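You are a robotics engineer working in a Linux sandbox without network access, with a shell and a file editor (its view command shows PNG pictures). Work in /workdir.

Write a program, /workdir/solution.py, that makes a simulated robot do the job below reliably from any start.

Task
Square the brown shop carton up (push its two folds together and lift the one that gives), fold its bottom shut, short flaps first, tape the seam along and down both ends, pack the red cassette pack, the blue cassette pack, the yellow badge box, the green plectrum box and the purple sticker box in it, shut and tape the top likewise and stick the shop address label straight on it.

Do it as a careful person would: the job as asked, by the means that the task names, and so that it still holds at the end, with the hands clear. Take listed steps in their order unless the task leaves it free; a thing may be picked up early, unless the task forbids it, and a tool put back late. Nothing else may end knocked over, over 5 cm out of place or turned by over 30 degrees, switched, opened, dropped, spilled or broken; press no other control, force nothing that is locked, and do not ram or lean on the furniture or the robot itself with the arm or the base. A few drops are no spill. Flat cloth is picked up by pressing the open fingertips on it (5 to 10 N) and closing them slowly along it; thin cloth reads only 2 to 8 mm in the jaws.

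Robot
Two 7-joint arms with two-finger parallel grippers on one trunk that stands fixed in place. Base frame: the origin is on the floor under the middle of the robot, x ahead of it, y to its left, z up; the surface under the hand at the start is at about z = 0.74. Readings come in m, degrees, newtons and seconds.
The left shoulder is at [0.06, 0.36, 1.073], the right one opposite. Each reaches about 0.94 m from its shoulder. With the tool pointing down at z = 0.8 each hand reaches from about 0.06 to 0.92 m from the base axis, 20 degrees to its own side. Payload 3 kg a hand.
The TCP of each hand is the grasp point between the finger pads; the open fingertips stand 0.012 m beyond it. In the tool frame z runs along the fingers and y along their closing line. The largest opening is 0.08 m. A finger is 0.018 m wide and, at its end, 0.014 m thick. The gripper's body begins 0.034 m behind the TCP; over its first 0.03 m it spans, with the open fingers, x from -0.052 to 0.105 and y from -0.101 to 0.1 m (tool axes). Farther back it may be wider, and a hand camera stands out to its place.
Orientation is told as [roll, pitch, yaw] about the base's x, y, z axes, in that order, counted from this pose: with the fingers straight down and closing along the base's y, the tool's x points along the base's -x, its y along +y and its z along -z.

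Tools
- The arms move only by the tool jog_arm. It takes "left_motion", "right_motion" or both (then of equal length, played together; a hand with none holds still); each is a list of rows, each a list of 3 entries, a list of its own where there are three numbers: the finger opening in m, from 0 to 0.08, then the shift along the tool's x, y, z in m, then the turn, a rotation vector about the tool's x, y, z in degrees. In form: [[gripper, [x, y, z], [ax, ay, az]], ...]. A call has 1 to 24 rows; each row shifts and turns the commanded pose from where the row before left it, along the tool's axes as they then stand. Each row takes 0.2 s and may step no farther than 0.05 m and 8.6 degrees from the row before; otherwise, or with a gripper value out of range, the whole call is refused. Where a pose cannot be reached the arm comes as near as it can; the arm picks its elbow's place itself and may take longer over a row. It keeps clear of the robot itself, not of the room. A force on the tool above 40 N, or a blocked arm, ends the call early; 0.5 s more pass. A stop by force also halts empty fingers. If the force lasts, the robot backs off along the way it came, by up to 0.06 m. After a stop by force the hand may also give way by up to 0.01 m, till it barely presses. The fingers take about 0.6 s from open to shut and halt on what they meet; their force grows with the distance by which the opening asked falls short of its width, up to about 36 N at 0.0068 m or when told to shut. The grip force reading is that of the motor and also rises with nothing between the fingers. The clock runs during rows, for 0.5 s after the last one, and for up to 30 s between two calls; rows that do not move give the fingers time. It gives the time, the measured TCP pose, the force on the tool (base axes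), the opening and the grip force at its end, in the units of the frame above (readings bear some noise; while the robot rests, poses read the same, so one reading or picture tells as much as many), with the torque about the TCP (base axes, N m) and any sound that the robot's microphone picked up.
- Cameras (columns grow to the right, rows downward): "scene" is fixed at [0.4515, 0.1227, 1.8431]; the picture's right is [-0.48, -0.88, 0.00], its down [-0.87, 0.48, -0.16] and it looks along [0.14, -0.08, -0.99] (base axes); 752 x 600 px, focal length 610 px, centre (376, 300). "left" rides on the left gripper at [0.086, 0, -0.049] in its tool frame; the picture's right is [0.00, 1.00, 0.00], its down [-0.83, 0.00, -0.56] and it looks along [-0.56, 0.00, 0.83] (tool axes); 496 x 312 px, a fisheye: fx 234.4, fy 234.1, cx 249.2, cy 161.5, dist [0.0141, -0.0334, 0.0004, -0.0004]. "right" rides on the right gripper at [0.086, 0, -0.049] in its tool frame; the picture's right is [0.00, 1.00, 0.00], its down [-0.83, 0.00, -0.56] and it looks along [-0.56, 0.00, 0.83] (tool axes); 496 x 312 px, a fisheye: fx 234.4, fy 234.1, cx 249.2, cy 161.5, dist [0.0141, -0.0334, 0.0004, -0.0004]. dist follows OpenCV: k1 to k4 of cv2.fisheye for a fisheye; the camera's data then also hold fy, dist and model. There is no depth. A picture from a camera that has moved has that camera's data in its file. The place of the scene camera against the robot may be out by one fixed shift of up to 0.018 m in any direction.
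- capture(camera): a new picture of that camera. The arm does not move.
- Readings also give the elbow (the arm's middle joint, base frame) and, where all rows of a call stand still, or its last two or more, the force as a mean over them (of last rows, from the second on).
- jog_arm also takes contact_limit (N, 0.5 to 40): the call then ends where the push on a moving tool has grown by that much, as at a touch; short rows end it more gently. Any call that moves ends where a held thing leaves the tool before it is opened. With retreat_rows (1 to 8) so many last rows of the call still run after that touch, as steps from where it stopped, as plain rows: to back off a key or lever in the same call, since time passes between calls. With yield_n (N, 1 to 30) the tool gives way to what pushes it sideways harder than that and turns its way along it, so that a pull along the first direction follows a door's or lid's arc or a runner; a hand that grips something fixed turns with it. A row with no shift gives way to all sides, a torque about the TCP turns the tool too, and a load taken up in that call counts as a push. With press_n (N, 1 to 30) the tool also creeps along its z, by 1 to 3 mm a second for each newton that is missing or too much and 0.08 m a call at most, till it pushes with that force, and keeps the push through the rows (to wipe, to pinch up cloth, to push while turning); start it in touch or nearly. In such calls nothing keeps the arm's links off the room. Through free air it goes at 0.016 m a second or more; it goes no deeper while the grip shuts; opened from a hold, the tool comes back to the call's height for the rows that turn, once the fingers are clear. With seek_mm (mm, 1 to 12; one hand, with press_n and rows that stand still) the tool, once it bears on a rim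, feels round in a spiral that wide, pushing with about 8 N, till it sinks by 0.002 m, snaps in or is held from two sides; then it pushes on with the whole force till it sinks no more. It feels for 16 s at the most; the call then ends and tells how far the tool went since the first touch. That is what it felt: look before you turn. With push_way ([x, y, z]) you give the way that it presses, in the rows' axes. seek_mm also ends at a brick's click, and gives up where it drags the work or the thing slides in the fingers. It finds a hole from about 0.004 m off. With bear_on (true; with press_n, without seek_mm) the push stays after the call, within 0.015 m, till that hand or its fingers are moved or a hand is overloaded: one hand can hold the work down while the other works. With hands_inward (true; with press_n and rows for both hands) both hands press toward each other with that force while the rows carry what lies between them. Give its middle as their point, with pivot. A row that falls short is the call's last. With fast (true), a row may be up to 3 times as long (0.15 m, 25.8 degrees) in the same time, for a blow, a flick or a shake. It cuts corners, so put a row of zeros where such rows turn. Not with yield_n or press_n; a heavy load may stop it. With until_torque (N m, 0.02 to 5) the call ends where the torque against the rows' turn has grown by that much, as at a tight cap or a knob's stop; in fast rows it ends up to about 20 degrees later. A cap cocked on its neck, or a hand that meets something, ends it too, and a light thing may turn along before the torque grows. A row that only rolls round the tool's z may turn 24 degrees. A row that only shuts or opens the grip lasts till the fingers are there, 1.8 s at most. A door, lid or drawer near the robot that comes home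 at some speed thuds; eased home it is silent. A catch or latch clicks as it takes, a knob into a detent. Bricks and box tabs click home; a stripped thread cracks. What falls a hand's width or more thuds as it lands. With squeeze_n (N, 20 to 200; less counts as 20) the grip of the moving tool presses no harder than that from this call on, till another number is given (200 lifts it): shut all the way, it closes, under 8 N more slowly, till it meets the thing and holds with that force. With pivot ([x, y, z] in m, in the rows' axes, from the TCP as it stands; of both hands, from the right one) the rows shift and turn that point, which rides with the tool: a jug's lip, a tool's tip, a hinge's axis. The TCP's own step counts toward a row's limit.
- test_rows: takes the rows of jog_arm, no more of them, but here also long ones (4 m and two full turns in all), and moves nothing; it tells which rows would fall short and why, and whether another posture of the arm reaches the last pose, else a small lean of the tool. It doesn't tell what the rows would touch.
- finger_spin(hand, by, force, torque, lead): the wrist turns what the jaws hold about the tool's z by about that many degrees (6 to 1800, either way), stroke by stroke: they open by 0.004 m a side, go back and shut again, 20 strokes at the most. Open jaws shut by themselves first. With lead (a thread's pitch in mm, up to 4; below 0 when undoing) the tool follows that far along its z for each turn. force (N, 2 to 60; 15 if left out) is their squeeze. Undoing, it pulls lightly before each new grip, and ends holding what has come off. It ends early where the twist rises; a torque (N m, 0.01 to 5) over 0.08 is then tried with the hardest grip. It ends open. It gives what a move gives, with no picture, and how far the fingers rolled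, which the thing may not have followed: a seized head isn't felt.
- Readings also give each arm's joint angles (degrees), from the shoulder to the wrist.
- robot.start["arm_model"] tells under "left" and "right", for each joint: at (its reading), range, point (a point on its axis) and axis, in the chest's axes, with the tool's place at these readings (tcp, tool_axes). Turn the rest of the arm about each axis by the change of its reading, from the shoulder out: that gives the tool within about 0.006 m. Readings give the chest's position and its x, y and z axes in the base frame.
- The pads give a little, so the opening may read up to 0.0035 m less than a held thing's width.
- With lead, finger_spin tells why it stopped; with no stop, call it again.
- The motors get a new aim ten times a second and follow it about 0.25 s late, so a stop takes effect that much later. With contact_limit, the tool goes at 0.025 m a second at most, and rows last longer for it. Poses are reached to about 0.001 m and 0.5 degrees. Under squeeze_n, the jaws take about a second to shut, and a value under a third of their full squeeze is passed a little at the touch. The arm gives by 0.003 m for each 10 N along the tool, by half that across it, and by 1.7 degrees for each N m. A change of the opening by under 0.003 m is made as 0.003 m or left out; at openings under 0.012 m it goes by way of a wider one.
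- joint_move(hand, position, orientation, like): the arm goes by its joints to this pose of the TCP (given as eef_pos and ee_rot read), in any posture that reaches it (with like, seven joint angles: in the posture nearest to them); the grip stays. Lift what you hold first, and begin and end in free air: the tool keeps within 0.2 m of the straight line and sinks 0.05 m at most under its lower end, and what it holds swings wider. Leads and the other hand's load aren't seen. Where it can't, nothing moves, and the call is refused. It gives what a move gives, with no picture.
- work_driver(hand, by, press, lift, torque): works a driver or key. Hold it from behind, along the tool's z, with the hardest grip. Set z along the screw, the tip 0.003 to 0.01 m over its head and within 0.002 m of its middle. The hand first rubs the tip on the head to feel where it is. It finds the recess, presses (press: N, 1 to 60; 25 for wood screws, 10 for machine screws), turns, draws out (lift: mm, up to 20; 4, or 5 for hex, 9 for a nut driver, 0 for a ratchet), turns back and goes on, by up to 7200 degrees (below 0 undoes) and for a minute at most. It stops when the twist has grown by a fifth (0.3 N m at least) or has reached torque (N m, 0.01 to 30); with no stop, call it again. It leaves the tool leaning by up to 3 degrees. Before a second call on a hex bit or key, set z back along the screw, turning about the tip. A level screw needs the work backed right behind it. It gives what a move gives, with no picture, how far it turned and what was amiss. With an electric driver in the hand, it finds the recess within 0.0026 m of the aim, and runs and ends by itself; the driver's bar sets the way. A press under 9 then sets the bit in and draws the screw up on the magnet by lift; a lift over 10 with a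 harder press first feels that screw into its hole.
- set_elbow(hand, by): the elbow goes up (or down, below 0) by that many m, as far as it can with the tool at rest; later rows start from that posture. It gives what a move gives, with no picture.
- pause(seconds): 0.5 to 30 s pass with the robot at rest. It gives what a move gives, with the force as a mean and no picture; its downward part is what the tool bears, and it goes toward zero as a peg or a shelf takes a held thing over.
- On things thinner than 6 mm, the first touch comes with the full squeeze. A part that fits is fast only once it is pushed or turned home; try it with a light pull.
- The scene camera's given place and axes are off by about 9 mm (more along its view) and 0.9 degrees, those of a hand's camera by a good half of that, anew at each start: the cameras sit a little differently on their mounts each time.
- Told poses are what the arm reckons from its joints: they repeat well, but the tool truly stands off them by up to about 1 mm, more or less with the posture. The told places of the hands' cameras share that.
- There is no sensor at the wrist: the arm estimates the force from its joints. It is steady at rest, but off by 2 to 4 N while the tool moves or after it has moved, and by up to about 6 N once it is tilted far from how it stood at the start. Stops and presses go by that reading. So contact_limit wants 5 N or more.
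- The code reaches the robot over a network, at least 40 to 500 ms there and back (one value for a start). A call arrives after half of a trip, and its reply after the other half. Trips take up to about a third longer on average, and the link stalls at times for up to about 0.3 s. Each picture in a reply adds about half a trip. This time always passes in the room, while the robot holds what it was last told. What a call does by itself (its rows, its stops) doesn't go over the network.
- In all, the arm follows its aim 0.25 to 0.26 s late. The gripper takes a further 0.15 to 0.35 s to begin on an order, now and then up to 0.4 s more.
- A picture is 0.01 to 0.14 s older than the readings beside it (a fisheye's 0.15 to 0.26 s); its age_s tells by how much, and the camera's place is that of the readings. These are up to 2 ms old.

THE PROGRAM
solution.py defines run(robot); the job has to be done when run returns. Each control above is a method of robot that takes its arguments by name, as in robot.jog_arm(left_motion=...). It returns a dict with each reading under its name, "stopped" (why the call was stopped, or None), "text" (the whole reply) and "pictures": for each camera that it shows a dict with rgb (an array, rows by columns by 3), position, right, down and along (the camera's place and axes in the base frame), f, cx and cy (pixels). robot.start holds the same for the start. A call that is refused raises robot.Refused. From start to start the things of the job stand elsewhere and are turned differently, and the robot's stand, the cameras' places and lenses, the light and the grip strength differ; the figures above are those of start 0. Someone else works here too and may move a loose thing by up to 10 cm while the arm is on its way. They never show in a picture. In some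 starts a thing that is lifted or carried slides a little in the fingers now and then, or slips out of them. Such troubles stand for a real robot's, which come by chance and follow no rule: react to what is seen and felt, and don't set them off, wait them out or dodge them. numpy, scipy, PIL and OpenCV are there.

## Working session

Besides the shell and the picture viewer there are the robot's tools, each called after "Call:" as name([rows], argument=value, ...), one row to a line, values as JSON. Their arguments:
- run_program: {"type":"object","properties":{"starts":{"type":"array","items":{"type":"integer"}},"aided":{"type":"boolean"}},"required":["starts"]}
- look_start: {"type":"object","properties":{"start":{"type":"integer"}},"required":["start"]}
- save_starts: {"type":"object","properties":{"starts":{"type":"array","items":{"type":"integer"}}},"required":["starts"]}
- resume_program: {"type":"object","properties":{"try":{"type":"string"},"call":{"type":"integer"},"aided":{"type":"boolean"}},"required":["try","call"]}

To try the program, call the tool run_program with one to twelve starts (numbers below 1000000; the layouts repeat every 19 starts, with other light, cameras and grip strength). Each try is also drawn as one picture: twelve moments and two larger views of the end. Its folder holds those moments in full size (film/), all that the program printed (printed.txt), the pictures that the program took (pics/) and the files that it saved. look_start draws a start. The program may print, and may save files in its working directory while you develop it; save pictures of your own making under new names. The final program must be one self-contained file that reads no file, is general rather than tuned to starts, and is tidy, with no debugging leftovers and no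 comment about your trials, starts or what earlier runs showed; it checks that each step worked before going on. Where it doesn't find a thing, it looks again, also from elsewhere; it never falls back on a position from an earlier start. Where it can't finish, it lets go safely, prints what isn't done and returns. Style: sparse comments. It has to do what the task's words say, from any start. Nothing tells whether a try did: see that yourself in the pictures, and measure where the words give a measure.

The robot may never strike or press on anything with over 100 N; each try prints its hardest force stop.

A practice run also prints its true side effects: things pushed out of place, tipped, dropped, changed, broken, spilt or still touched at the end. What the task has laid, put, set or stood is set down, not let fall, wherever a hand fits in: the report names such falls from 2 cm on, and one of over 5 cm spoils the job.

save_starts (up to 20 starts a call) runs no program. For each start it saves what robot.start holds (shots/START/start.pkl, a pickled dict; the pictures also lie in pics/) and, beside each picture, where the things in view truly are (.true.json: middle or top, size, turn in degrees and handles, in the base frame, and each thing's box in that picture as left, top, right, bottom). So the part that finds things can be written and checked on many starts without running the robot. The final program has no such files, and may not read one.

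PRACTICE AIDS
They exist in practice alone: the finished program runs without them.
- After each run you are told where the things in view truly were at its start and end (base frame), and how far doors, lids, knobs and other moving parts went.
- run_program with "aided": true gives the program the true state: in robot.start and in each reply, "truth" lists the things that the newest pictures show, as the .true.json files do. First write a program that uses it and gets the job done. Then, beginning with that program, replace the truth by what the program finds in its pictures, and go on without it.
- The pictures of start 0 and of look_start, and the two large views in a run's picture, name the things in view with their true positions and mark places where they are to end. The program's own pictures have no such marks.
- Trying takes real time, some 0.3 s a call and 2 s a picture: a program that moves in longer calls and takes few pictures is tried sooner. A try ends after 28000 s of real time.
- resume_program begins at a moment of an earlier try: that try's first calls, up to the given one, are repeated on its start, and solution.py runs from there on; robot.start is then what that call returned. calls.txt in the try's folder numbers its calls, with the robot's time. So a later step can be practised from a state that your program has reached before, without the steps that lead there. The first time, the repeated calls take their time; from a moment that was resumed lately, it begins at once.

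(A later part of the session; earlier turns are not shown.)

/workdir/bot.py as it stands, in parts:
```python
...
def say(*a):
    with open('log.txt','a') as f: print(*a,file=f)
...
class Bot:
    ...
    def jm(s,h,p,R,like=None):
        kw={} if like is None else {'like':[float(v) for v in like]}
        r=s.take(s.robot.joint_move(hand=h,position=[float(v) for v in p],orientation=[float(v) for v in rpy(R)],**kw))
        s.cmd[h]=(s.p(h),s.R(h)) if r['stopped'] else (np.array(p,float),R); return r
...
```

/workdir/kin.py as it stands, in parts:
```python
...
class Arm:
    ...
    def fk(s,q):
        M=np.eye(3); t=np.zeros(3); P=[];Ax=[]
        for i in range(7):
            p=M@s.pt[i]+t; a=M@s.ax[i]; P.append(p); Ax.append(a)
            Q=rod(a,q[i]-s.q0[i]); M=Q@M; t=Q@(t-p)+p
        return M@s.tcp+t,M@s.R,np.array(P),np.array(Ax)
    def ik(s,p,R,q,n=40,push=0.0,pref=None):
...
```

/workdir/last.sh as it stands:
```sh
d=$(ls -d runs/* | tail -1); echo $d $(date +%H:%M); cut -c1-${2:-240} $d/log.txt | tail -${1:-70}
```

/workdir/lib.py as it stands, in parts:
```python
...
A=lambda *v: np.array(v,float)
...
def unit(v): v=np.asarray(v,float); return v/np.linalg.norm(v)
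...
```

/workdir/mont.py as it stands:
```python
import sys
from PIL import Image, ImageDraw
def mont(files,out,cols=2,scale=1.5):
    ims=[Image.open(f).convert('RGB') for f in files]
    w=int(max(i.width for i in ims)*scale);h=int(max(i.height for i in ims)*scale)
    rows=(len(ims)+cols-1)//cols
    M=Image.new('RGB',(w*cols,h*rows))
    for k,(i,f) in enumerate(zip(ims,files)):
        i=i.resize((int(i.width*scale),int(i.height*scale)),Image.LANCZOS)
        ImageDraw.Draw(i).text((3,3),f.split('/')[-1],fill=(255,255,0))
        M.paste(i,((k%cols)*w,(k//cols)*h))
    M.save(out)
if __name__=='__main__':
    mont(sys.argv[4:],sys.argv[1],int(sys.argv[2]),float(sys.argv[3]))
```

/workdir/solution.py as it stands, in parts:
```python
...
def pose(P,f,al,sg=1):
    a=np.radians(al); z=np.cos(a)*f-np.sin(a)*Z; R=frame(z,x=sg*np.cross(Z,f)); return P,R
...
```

Call:
resume_program(try="074_start17", call=350, aided=true)

```text
start 17: the program crashed; ended at 729 s after 1 calls; force stops 0; side effects: shop label is still touched; picture: runs/076_start17/film.png
truly, at the start (base frame, m): brown shop carton middle [0.472, 0.066, 0.742], turned -92.0 degrees; red cassette pack middle [0.381, 0.33, 0.775], turned -93.0 degrees; brown shop carton inside top [0.43, 0.068, 0.823], turned -92.0 degrees; blue cassette pack middle [0.549, 0.438, 0.775], turned 129.0 degrees; yellow badge box middle [0.57, 0.323, 0.757], turned 136.0 degrees; green plectrum box middle [0.79, -0.01, 0.753], turned 125.0 degrees; purple sticker box middle [0.768, -0.171, 0.755], turned -30.0 degrees; shop address label middle [0.677, 0.302, 0.815], turned -74.0 degrees; brown shop carton back top flap middle [0.555, -0.097, 0.751], turned to 0.0 degrees (shut 90.0, open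 0.0); brown shop carton back wall middle [0.466, -0.094, 0.751], turned to 178.0 degrees (shut 90.0, open 0.0); brown shop carton right top flap middle [0.55, -0.127, 0.745], turned to -0.0 degrees (shut 90.0, open 0.0); brown shop carton right wall middle [0.465, -0.124, 0.745], turned to 2.0 degrees (shut 90.0, open 0.0); brown shop carton front top flap middle [0.561, 0.063, 0.742], turned to 0.0 degrees (shut 90.0, open 0.0); brown shop carton left top flap middle [0.558, 0.093, 0.748], turned to 0.0 degrees (shut 90.0, open 0.0); brown shop carton left wall middle [0.473, 0.096, 0.748], turned to 2.0 degrees (shut 90.0, open 0.0); brown shop carton back bottom flap middle [0.377, -0.09, 0.751], turned to 0.0 degrees (shut 90.0, open 0.0)
truly, at the end (base frame, m): brown shop carton middle [0.549, -0.074, 0.79], turned -90.0 degrees; shop address label middle [0.525, 0.095, 0.989], turned -64.0 degrees; brown shop carton left top flap middle [0.468, -0.006, 0.834], turned to 90.0 degrees (shut 90.0, open 0.0); brown shop carton front top flap middle [0.508, -0.074, 0.838], turned to 90.2 degrees (shut 90.0, open 0.0); brown shop carton left wall middle [0.467, 0.035, 0.79], turned to 88.0 degrees (shut 90.0, open 0.0); brown shop carton back top flap middle [0.426, -0.08, 0.838], turned to 90.3 degrees (shut 90.0, open 0.0); brown shop carton right top flap middle [0.466, -0.148, 0.834], turned to 90.0 degrees (shut 90.0, open 0.0); brown shop carton back wall middle [0.385, -0.08, 0.79], turned to 92.0 degrees (shut 90.0, open 0.0); brown shop carton right wall middle [0.467, -0.189, 0.79], turned to 88.0 degrees (shut 90.0, open 0.0); label feeder middle [0.702, 0.31, 0.777], turned -74.0 degrees
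truly, parts that move: brown shop carton back top flap turns from 90 (shut) to 0 (open) degrees: 0 at the start, 0 to 90.3 on the way, 90.3 at the end; brown shop carton back wall turns from 90 (shut) to 0 (open) degrees: 178 at the start, 92 to 178 on the way, 92 at the end; brown shop carton right top flap turns from 90 (shut) to 0 (open) degrees: -0 at the start, -0 to 90 on the way, 90 at the end; brown shop carton right wall turns from 90 (shut) to 0 (open) degrees: 2 at the start, 2 to 88 on the way, 88 at the end; brown shop carton front top flap turns from 90 (shut) to 0 (open) degrees: 0 at the start, 0 to 90.2 on the way, 90.2 at the end; brown shop carton left top flap turns from 90 (shut) to 0 (open) degrees: 0 at the start, 0 to 90 on the way, 90 at the end; brown shop carton left wall turns from 90 (shut) to 0 (open) degrees: 2 at the start, 2 to 88 on the way, 88 at the end; brown shop carton back bottom flap turns from 90 (shut) to 0 (open) degrees: 0 at the start, 0 to 0 on the way, 0 at the end
Traceback (most recent call last):
  File "solution.py", line 12, in run
    f0=A(np.cos(np.radians(16)),np.sin(np.radians(16)),0); b.go(right=[pose(A(0.52,0.12,1.04),f0,70),pose(A(0.5,0.0,1.05),unit(f0+f),90),pose(E-0.061*f+0.2*Z,f,70),pose(E-0.061*f+0.17*Z,f,45)]); say(b.r['right_joint angles']); b.pause(1); st('over')
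                                                           ~~~~^^^^^^^^^^^^^^^^^^^^^^^^^^^^^^^^^^^^^^^^^^^^^^^^^^^^^^^^^^^^^^^^^^^^^^^^^^^^^^^^^^^^^^^^^^^^^^^^^^^^^^^^^^^^^^^^^^^^^^^^^^^^^^^^^^
  File "/workdir/bot.py", line 64, in go
    if s.strict and e>0.012 and 'press_n' not in kw: s.log('abort'); say(s.r[h+'_joint angles']); raise Abort()
                                                                                                  ^^^^^^^^^^^^^
bot.Abort

During handling of the above exception, another exception occurred:

Traceback (most recent call last):
  File "solution.py", line 29, in run
    pics+=[pics[-1]*0]*(-len(pics)%3); save('/workdir/v/a.png',np.vstack([np.hstack(pics[i:i+3]) for i in range(0,len(pics),3)]))
           ~~~~^^^^
IndexError: list index out of range
```

```bash
cd /workdir; ./last.sh 50 200
```

```text
runs/076_start17 02:13
   off right 0.1725 ['right hand out of reach, approached as far as the arm can: row 8 (row 8: joint 7 at its end (1 is at the shoulder); short by 0.009 m and 3.0 degrees)']
729.2 abort |L 250,360,1100 F0,-1,2 w71 |R 516,89,1043 F-1,2,0 w0 | BT90 BW92 FT90 LT90 LW88 RT90 RW88 right hand out of reach, approached as far as the arm can: row 8 (row 8: joint 7 at its end (1 is
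[-21.6, 73.6, 100.1, 106.9, -84.9, 88.4, -208.6]
```

View /workdir/v/a.png

```text
The path /workdir/v/a.png does not exist. Please provide a valid path.
```

```bash
cd /workdir; cat >> ex.py <<'E'
from kin import Arm
def glide(b,h,p,R,like,n=None):
    """straight in joint space, in short joint moves"""
    ar=Arm(b.robot.start if 'arm_model' in b.robot.start else pickle.load(open('/workdir/shots/17/start.pkl','rb')),h)
    q0=np.radians(b.r[h+'_joint angles']); q1,e=ar.ik(p,R,np.radians(like),n=60,push=0.3); n=n or int(np.abs(q1-q0).max()/0.8)+1
    for k in range(1,n):
        q=q0+(q1-q0)*k/n; t,M=ar.fk(q)[:2]; say('  via',t.round(3),M[:,2].round(2),np.degrees(q).round()); b.jm(h,t,M,like=np.degrees(q)); say('     got',b.r[h+'_joint angles'])
    b.jm(h,p,R,like=np.degrees(q1))
E
python - <<'E'
s=open('solution.py').read()
a=s.index("f0=A(np.cos"); b=s.index(" say(b.r['right_joint")
s=s[:a]+"glide(b,'right',*pose(A(0.52,0.05,1.08),unit(X+Y),90),like=[40,30,0,110,0,50,-110]); glide(b,'right',*pose(E-0.061*f+0.17*Z,f,45),like=[57,20,-39,137,87,53,-52]);"+s[b:]
s=s.replace("pics=[]","pics=[np.zeros((312,496,3),np.uint8)]")
open('solution.py','w').write(s)
E
```

```text
(no output)
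```

Call:
resume_program(try="074_start17", call=350, aided=true)

```text
start 17: the program ran to its end; ended at 786 s after 40 calls; force stops 0; side effects: none; picture: runs/077_start17/film.png
truly, at the start (base frame, m): brown shop carton middle [0.472, 0.066, 0.742], turned -92.0 degrees; red cassette pack middle [0.381, 0.33, 0.775], turned -93.0 degrees; brown shop carton inside top [0.43, 0.068, 0.823], turned -92.0 degrees; blue cassette pack middle [0.549, 0.438, 0.775], turned 129.0 degrees; yellow badge box middle [0.57, 0.323, 0.757], turned 136.0 degrees; green plectrum box middle [0.79, -0.01, 0.753], turned 125.0 degrees; purple sticker box middle [0.768, -0.171, 0.755], turned -30.0 degrees; shop address label middle [0.677, 0.302, 0.815], turned -74.0 degrees; brown shop carton back top flap middle [0.555, -0.097, 0.751], turned to 0.0 degrees (shut 90.0, open 0.0); brown shop carton back wall middle [0.466, -0.094, 0.751], turned to 178.0 degrees (shut 90.0, open 0.0); brown shop carton right top flap middle [0.55, -0.127, 0.745], turned to -0.0 degrees (shut 90.0, open 0.0); brown shop carton right wall middle [0.465, -0.124, 0.745], turned to 2.0 degrees (shut 90.0, open 0.0); brown shop carton front top flap middle [0.561, 0.063, 0.742], turned to 0.0 degrees (shut 90.0, open 0.0); brown shop carton left top flap middle [0.558, 0.093, 0.748], turned to 0.0 degrees (shut 90.0, open 0.0); brown shop carton left wall middle [0.473, 0.096, 0.748], turned to 2.0 degrees (shut 90.0, open 0.0); brown shop carton back bottom flap middle [0.377, -0.09, 0.751], turned to 0.0 degrees (shut 90.0, open 0.0)
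truly, at the end (base frame, m): brown shop carton middle [0.549, -0.079, 0.79], turned -90.0 degrees; shop address label middle [0.505, -0.077, 0.84], turned 0.0 degrees; brown shop carton left top flap middle [0.468, -0.01, 0.834], turned to 89.9 degrees (shut 90.0, open 0.0); brown shop carton front top flap middle [0.508, -0.079, 0.838], turned to 90.2 degrees (shut 90.0, open 0.0); brown shop carton left wall middle [0.467, 0.031, 0.79], turned to 88.0 degrees (shut 90.0, open 0.0); brown shop carton back top flap middle [0.426, -0.084, 0.838], turned to 90.2 degrees (shut 90.0, open 0.0); brown shop carton right top flap middle [0.465, -0.152, 0.834], turned to 89.9 degrees (shut 90.0, open 0.0); brown shop carton right wall middle [0.466, -0.193, 0.79], turned to 88.0 degrees (shut 90.0, open 0.0); brown shop carton back wall middle [0.385, -0.083, 0.79], turned to 92.0 degrees (shut 90.0, open 0.0); red tape gun middle [0.622, -0.435, 0.769], turned 29.0 degrees; label feeder middle [0.702, 0.31, 0.777], turned -74.0 degrees
truly, parts that move: brown shop carton back top flap turns from 90 (shut) to 0 (open) degrees: 0 at the start, 0 to 90.3 on the way, 90.2 at the end; brown shop carton back wall turns from 90 (shut) to 0 (open) degrees: 178 at the start, 92 to 178 on the way, 92 at the end; brown shop carton right top flap turns from 90 (shut) to 0 (open) degrees: -0 at the start, -0 to 90 on the way, 89.9 at the end; brown shop carton right wall turns from 90 (shut) to 0 (open) degrees: 2 at the start, 2 to 88 on the way, 88 at the end; brown shop carton front top flap turns from 90 (shut) to 0 (open) degrees: 0 at the start, 0 to 90.2 on the way, 90.2 at the end; brown shop carton left top flap turns from 90 (shut) to 0 (open) degrees: 0 at the start,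 0 to 90 on the way, 89.9 at the end; brown shop carton left wall turns from 90 (shut) to 0 (open) degrees: 2 at the start, 2 to 88 on the way, 88 at the end; brown shop carton back bottom flap turns from 90 (shut) to 0 (open) degrees: 0 at the start, 0 to 0 on the way, 0 at the end
```

```bash
cd /workdir; ./last.sh 50 200
```

```text
runs/077_start17 02:16
  via [0.478 0.223 0.889] [ 0.36 -0.06 -0.93] [  10.   67.   71.   88.  -87.   78. -192.]
     got [11.3, 64.3, 67.5, 88.3, -83.6, 75.3, -191.9]
  via [0.377 0.053 1.387] [ 0.32  0.54 -0.78] [-41. -58.  45. 107.  71.  89.  30.]
     got [-20.9, -42.9, 43.8, 108.3, 52.4, 72.6, 37.4]
  via [ 0.406 -0.084  1.461] [ 0.24  0.86 -0.44] [ -5. -40.  16. 117.  68.  74.  12.]
     got [-2.9, -39.5, 14.5, 117.1, 67.1, 72.7, 12.5]
  via [ 0.516 -0.103  1.278] [ 0.13  0.9  -0.42] [ 31. -22. -14. 127.  65.  59.  -5.]
     got [30.0, -21.9, -12.9, 127.5, 65.6, 58.9, -6.0]
[62.4, -3.8, -38.5, 137.8, 63.0, 43.9, -23.6]
744.3 over |L 250,360,1100 F0,-2,1 w71 |R 505,-80,1010 F1,-1,-0 w0
    {'centre': [0.505, -0.049, 0.969], 'size': [0.076, 0.114, 0.0], 'yaw': 0.0, 'tilt': 55, 'foot_top_z': [0.923, 1.014]} True
746.4 near |L 250,360,1100 F-0,-2,1 w71 |R 505,-80,935 F-0,-1,1 w0
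    {'centre': [0.505, -0.049, 0.894], 'size': [0.076, 0.114, 0.0], 'yaw': 0.0, 'tilt': 55, 'foot_top_z': [0.848, 0.939]} True
748.2 touch |L 250,360,1100 F-0,-2,1 w71 |R 505,-80,926 F-2,-0,0 w0
    {'centre': [0.505, -0.049, 0.885], 'size': [0.076, 0.114, 0.0], 'yaw': 0.0, 'tilt': 55, 'foot_top_z': [0.84, 0.93]} True
751.3 half |L 250,360,1100 F-1,-0,1 w71 |R 505,-101,896 F0,-2,2 w0
    {'centre': [0.505, -0.057, 0.869], 'size': [0.076, 0.114, 0.0], 'yaw': 0.0, 'tilt': 31, 'foot_top_z': [0.839, 0.899]} True
754.0 laid |L 250,360,1100 F-2,-1,1 w71 |R 505,-117,867 F0,2,1 w0
    {'centre': [0.505, -0.069, 0.855], 'size': [0.076, 0.114, 0.0], 'yaw': 0.0, 'tilt': 2, 'foot_top_z': [0.839, 0.87]} True
761.8 pressed |L 517,-41,856 F-2,-0,4 w0 |R 506,-119,866 F0,-2,-5 w0
    {'centre': [0.505, -0.071, 0.855], 'size': [0.076, 0.114, 0.0], 'yaw': 0.0, 'tilt': 4, 'foot_top_z': [0.839, 0.87]} True
763.9 open |L 517,-42,855 F-3,-1,5 w0 |R 506,-118,867 F-0,-1,-0 w9
    {'centre': [0.505, -0.072, 0.853], 'size': [0.076, 0.114, 0.0], 'yaw': 0.0, 'tilt': 1, 'foot_top_z': [0.84, 0.867]} True
766.0 out1 |L 517,-42,855 F-3,-1,5 w0 |R 505,-134,872 F-0,-0,1 w9
    {'centre': [0.505, -0.074, 0.851], 'size': [0.076, 0.114, 0.0], 'yaw': 0.0, 'tilt': 0, 'foot_top_z': [0.84, 0.862]} True
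768.8 out2 |L 517,-41,855 F-3,-1,5 w0 |R 505,-169,897 F-2,0,1 w9
    {'centre': [0.505, -0.077, 0.84], 'size': [0.076, 0.114, 0.0], 'yaw': 0.0, 'tilt': 0, 'foot_top_z': [0.84, 0.84]} True
771.7 lifted |L 517,-41,906 F-2,0,2 w0 |R 505,-268,1016 F-1,0,1 w9
    {'centre': [0.505, -0.077, 0.84], 'size': [0.076, 0.114, 0.0], 'yaw': 0.0, 'tilt': 0, 'foot_top_z': [0.84, 0.84]} True
774.8 press |L 517,-76,856 F-2,-1,6 w0
778.8 press |L 517,-96,855 F-2,1,5 w0
782.8 press |L 517,-121,855 F-3,0,5 w0
785.8 done |L 517,24,976 F-3,-1,3 w0 |R 505,-268,1016 F-0,0,1 w9
    {'centre': [0.505, -0.077, 0.84], 'size': [0.076, 0.114, 0.0], 'yaw': 0.0, 'tilt': 0, 'foot_top_z': [0.84, 0.84]} True
```

View /workdir/v/a.png

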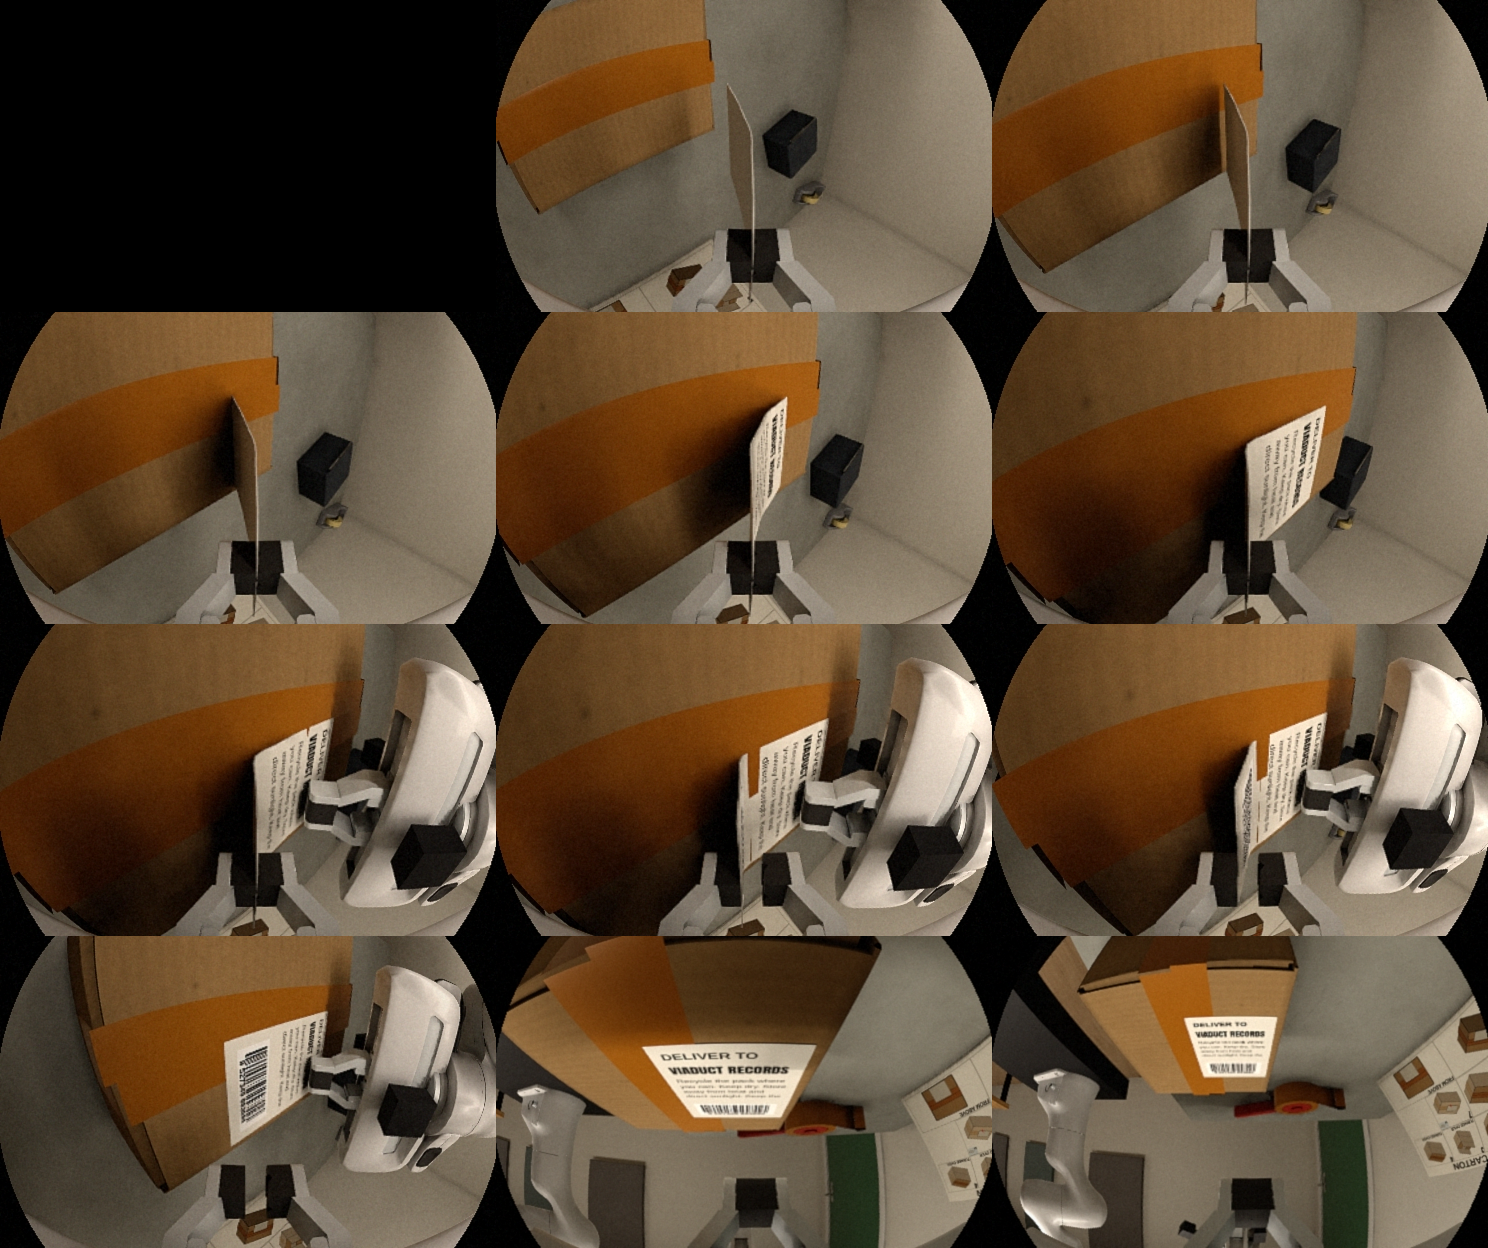

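```bash
cd /workdir
ls shots/0/pics; python mont.py v/m.png 5 0.5 $(for k in $(seq 0 18); do ls shots/$k/pics/*scene.png; done)
```

```text
000_left.json
000_left.png
000_left.true.json
000_right.json
000_right.png
000_right.true.json
000_scene.json
000_scene.png
000_scene.true.json
```

View /workdir/v/m.png

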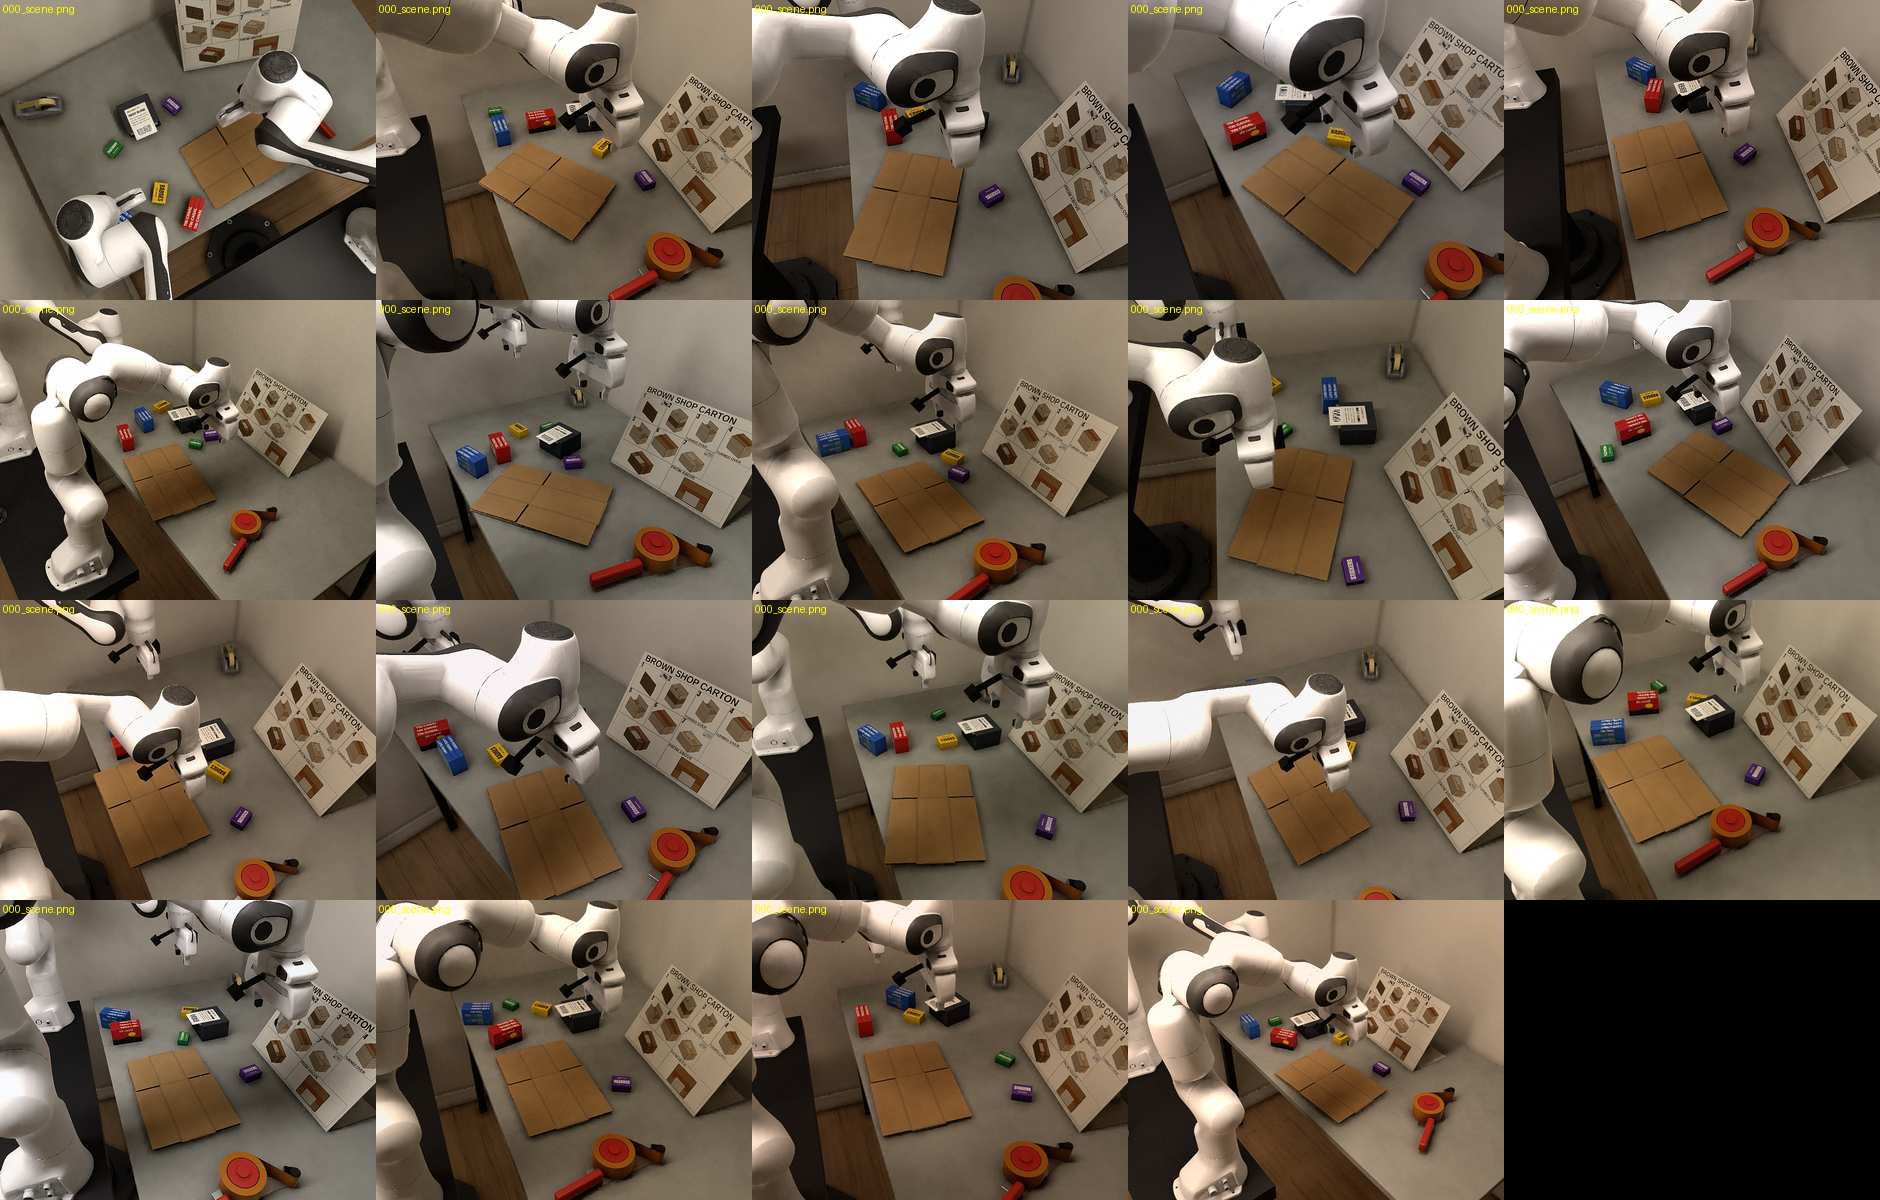

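```bash
cd /workdir; cat lay.py; python - <<'E'
import json,glob
T={}
for k in (17,):
  for f in glob.glob(f'shots/{k}/pics/*.true.json'):
    for t in json.load(open(f))['things']: T[t['name']]=t
for n,t in T.items(): print(n.replace('brown shop ',''),{k:v for k,v in t.items() if k not in('name','box')})
import pickle
s=pickle.load(open('shots/17/start.pkl','rb')); print(s.keys()); print({k:v for k,v in s['pictures']['left'].items() if k!='rgb'})
E
python lay.py; ls -t v | head -3
```

```text
from lib import *
import glob
def truth(k):
    T={}
    for f in glob.glob(f'/workdir/shots/{k}/pics/*.true.json'):
        for t in json.load(open(f))['things']: T[t['name']]=t
    return T
if __name__=='__main__':
    S=330; W=int(1.5*S); H=int(0.85*S); M=np.full((H*5,W*4,3),255,np.uint8)
    for k in range(19):
        T=truth(k); o=A(k%4*W,k//4*H)
        px=lambda p:tuple((o+A((0.75-p[1])*S,(1.05-p[0])*S)).astype(int).tolist())
        def rect(c,a,l,w,col,f=1):
            u=A(np.cos(np.radians(a)),np.sin(np.radians(a))); v=A(-u[1],u[0]); c=A(*c[:2])
            cv2.polylines(M,[np.array([px(c+i*l/2*u+j*w/2*v) for i,j in ((1,1),(1,-1),(-1,-1),(-1,1))])],True,col,f)
        for x in (0.3,0.5,0.7): cv2.line(M,px((x,0.74)),px((x,-0.74)),(225,225,225))
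        for y in (-0.36,0,0.36): cv2.line(M,px((1.04,y)),px((0.2,y)),(225,225,225))
        cv2.rectangle(M,px((1.05,0.75)),px((0.2,-0.75)),(0,0,0)); cv2.putText(M,str(k),px((0.98,0.73)),0,0.6,(0,0,0),2)
        for n,t in T.items():
            if n=='brown shop carton':
                a=np.radians(t['yaw']); rect(A(*t['centre'][:2])+0.08*A(np.cos(a),np.sin(a)),t['yaw'],0.38,0.256,(30,90,160),2)
            elif 'carton' not in n and 'size' in t:
                col={'red c':(0,0,255),'blue ':(255,0,0),'yello':(0,200,220),'green':(0,160,0),'purpl':(160,0,160),'red t':(0,100,255)}.get(n[:5],(90,90,90))
                rect(t['centre'],t['yaw'],*t['size'][:2],col,2)
    cv2.imwrite('v/a.png',M)
carton {'centre': [0.472, 0.066, 0.742], 'size': [0.22, 0.096, 0.004], 'yaw': -92.0, 'tilt': 0, 'foot_top_z': [0.74, 0.743]}
red cassette pack {'centre': [0.381, 0.33, 0.775], 'size': [0.109, 0.051, 0.07], 'yaw': -93.0, 'tilt': 0, 'foot_top_z': [0.74, 0.81]}
carton inside {'top': [0.43, 0.068, 0.823], 'size': [0.208, 0.148], 'yaw': -92.0}
blue cassette pack {'centre': [0.549, 0.438, 0.775], 'size': [0.109, 0.051, 0.07], 'yaw': 129.0, 'tilt': 0, 'foot_top_z': [0.74, 0.81]}
yellow badge box {'centre': [0.57, 0.323, 0.757], 'size': [0.07, 0.046, 0.034], 'yaw': 136.0, 'tilt': 0, 'foot_top_z': [0.74, 0.774]}
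green plectrum box {'centre': [0.79, -0.01, 0.753], 'size': [0.056, 0.04, 0.026], 'yaw': 125.0, 'tilt': 0, 'foot_top_z': [0.74, 0.766]}
purple sticker box {'centre': [0.768, -0.171, 0.755], 'size': [0.06, 0.044, 0.03], 'yaw': -30.0, 'tilt': 0, 'foot_top_z': [0.74, 0.77]}
shop address label {'centre': [0.677, 0.302, 0.815], 'size': [0.076, 0.114, 0.0], 'yaw': -74.0, 'tilt': 0, 'foot_top_z': [0.814, 0.816]}
carton back top flap {'centre': [0.555, -0.097, 0.751], 'handles': [[0.587, -0.098, 0.751]], 'moves': 'turns', 'axis': [0.04, 1.0, 0.0], 'pivot': [0.514, -0.095, 0.751], 'now': 0.0, 'shut_open': [90.0, 0.0]}
carton back wall {'centre': [0.466, -0.094, 0.751], 'moves': 'turns', 'axis': [-1.0, 0.04, 0.0], 'pivot': [0.462, -0.204, 0.749], 'now': 178.0, 'shut_open': [90.0, 0.0]}
carton right top flap {'centre': [0.55, -0.127, 0.745], 'handles': [[0.582, -0.128, 0.745]], 'moves': 'turns', 'axis': [-0.04, -1.0, 0.03], 'pivot': [0.509, -0.125, 0.745], 'now': -0.0, 'shut_open': [90.0, 0.0]}
carton right wall {'centre': [0.465, -0.124, 0.745], 'moves': 'turns', 'axis': [-1.0, 0.04, 0.0], 'pivot': [0.468, -0.044, 0.743], 'now': 2.0, 'shut_open': [90.0, 0.0]}
carton front top flap {'centre': [0.561, 0.063, 0.742], 'handles': [[0.593, 0.062, 0.742]], 'moves': 'turns', 'axis': [-0.04, -1.0, 0.0], 'pivot': [0.52, 0.064, 0.742], 'now': 0.0, 'shut_open': [90.0, 0.0]}
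carton left top flap {'centre': [0.558, 0.093, 0.748], 'handles': [[0.59, 0.092, 0.748]], 'moves': 'turns', 'axis': [0.04, 1.0, -0.03], 'pivot': [0.517, 0.095, 0.748], 'now': 0.0, 'shut_open': [90.0, 0.0]}
carton left wall {'centre': [0.473, 0.096, 0.748], 'moves': 'turns', 'axis': [-1.0, 0.04, 0.0], 'pivot': [0.47, 0.016, 0.749], 'now': 2.0, 'shut_open': [90.0, 0.0]}
carton back bottom flap {'centre': [0.377, -0.09, 0.751], 'handles': [[0.344, -0.125, 0.751]], 'moves': 'turns', 'axis': [-0.04, -1.0, 0.0], 'pivot': [0.418, -0.092, 0.751], 'now': 0.0, 'shut_open': [90.0, 0.0]}
dict_keys(['stopped', 'text', 'time', 'left_eef_pos', 'left_ee_rot', 'left_force', 'left_wrist_torque', 'left_width', 'left_grip_force', 'left_joint angles', 'left_elbow', 'right_eef_pos', 'right_ee_rot', 'right_force', 'right_wrist_torque', 'right_width', 'right_grip_force', 'right_joint angles', 'right_elbow', 'chest position', 'chest axes', 'pictures', 'arm_model'])
{'position': array([0.3536, 0.2993, 1.1001]), 'right': array([-2.e-04,  1.e+00, -6.e-04]), 'down': array([8.269e-01, 5.000e-04, 5.623e-01]), 'along': array([ 5.623e-01, -4.000e-04, -8.269e-01]), 'f': 234.4, 'cx': 249.2, 'cy': 161.5, 'fy': 234.1, 'dist': array([ 0.0141, -0.0334,  0.0004, -0.0004]), 'model': 'fisheye', 'age_s': 0.214}
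a.png
m.png
b.png
```

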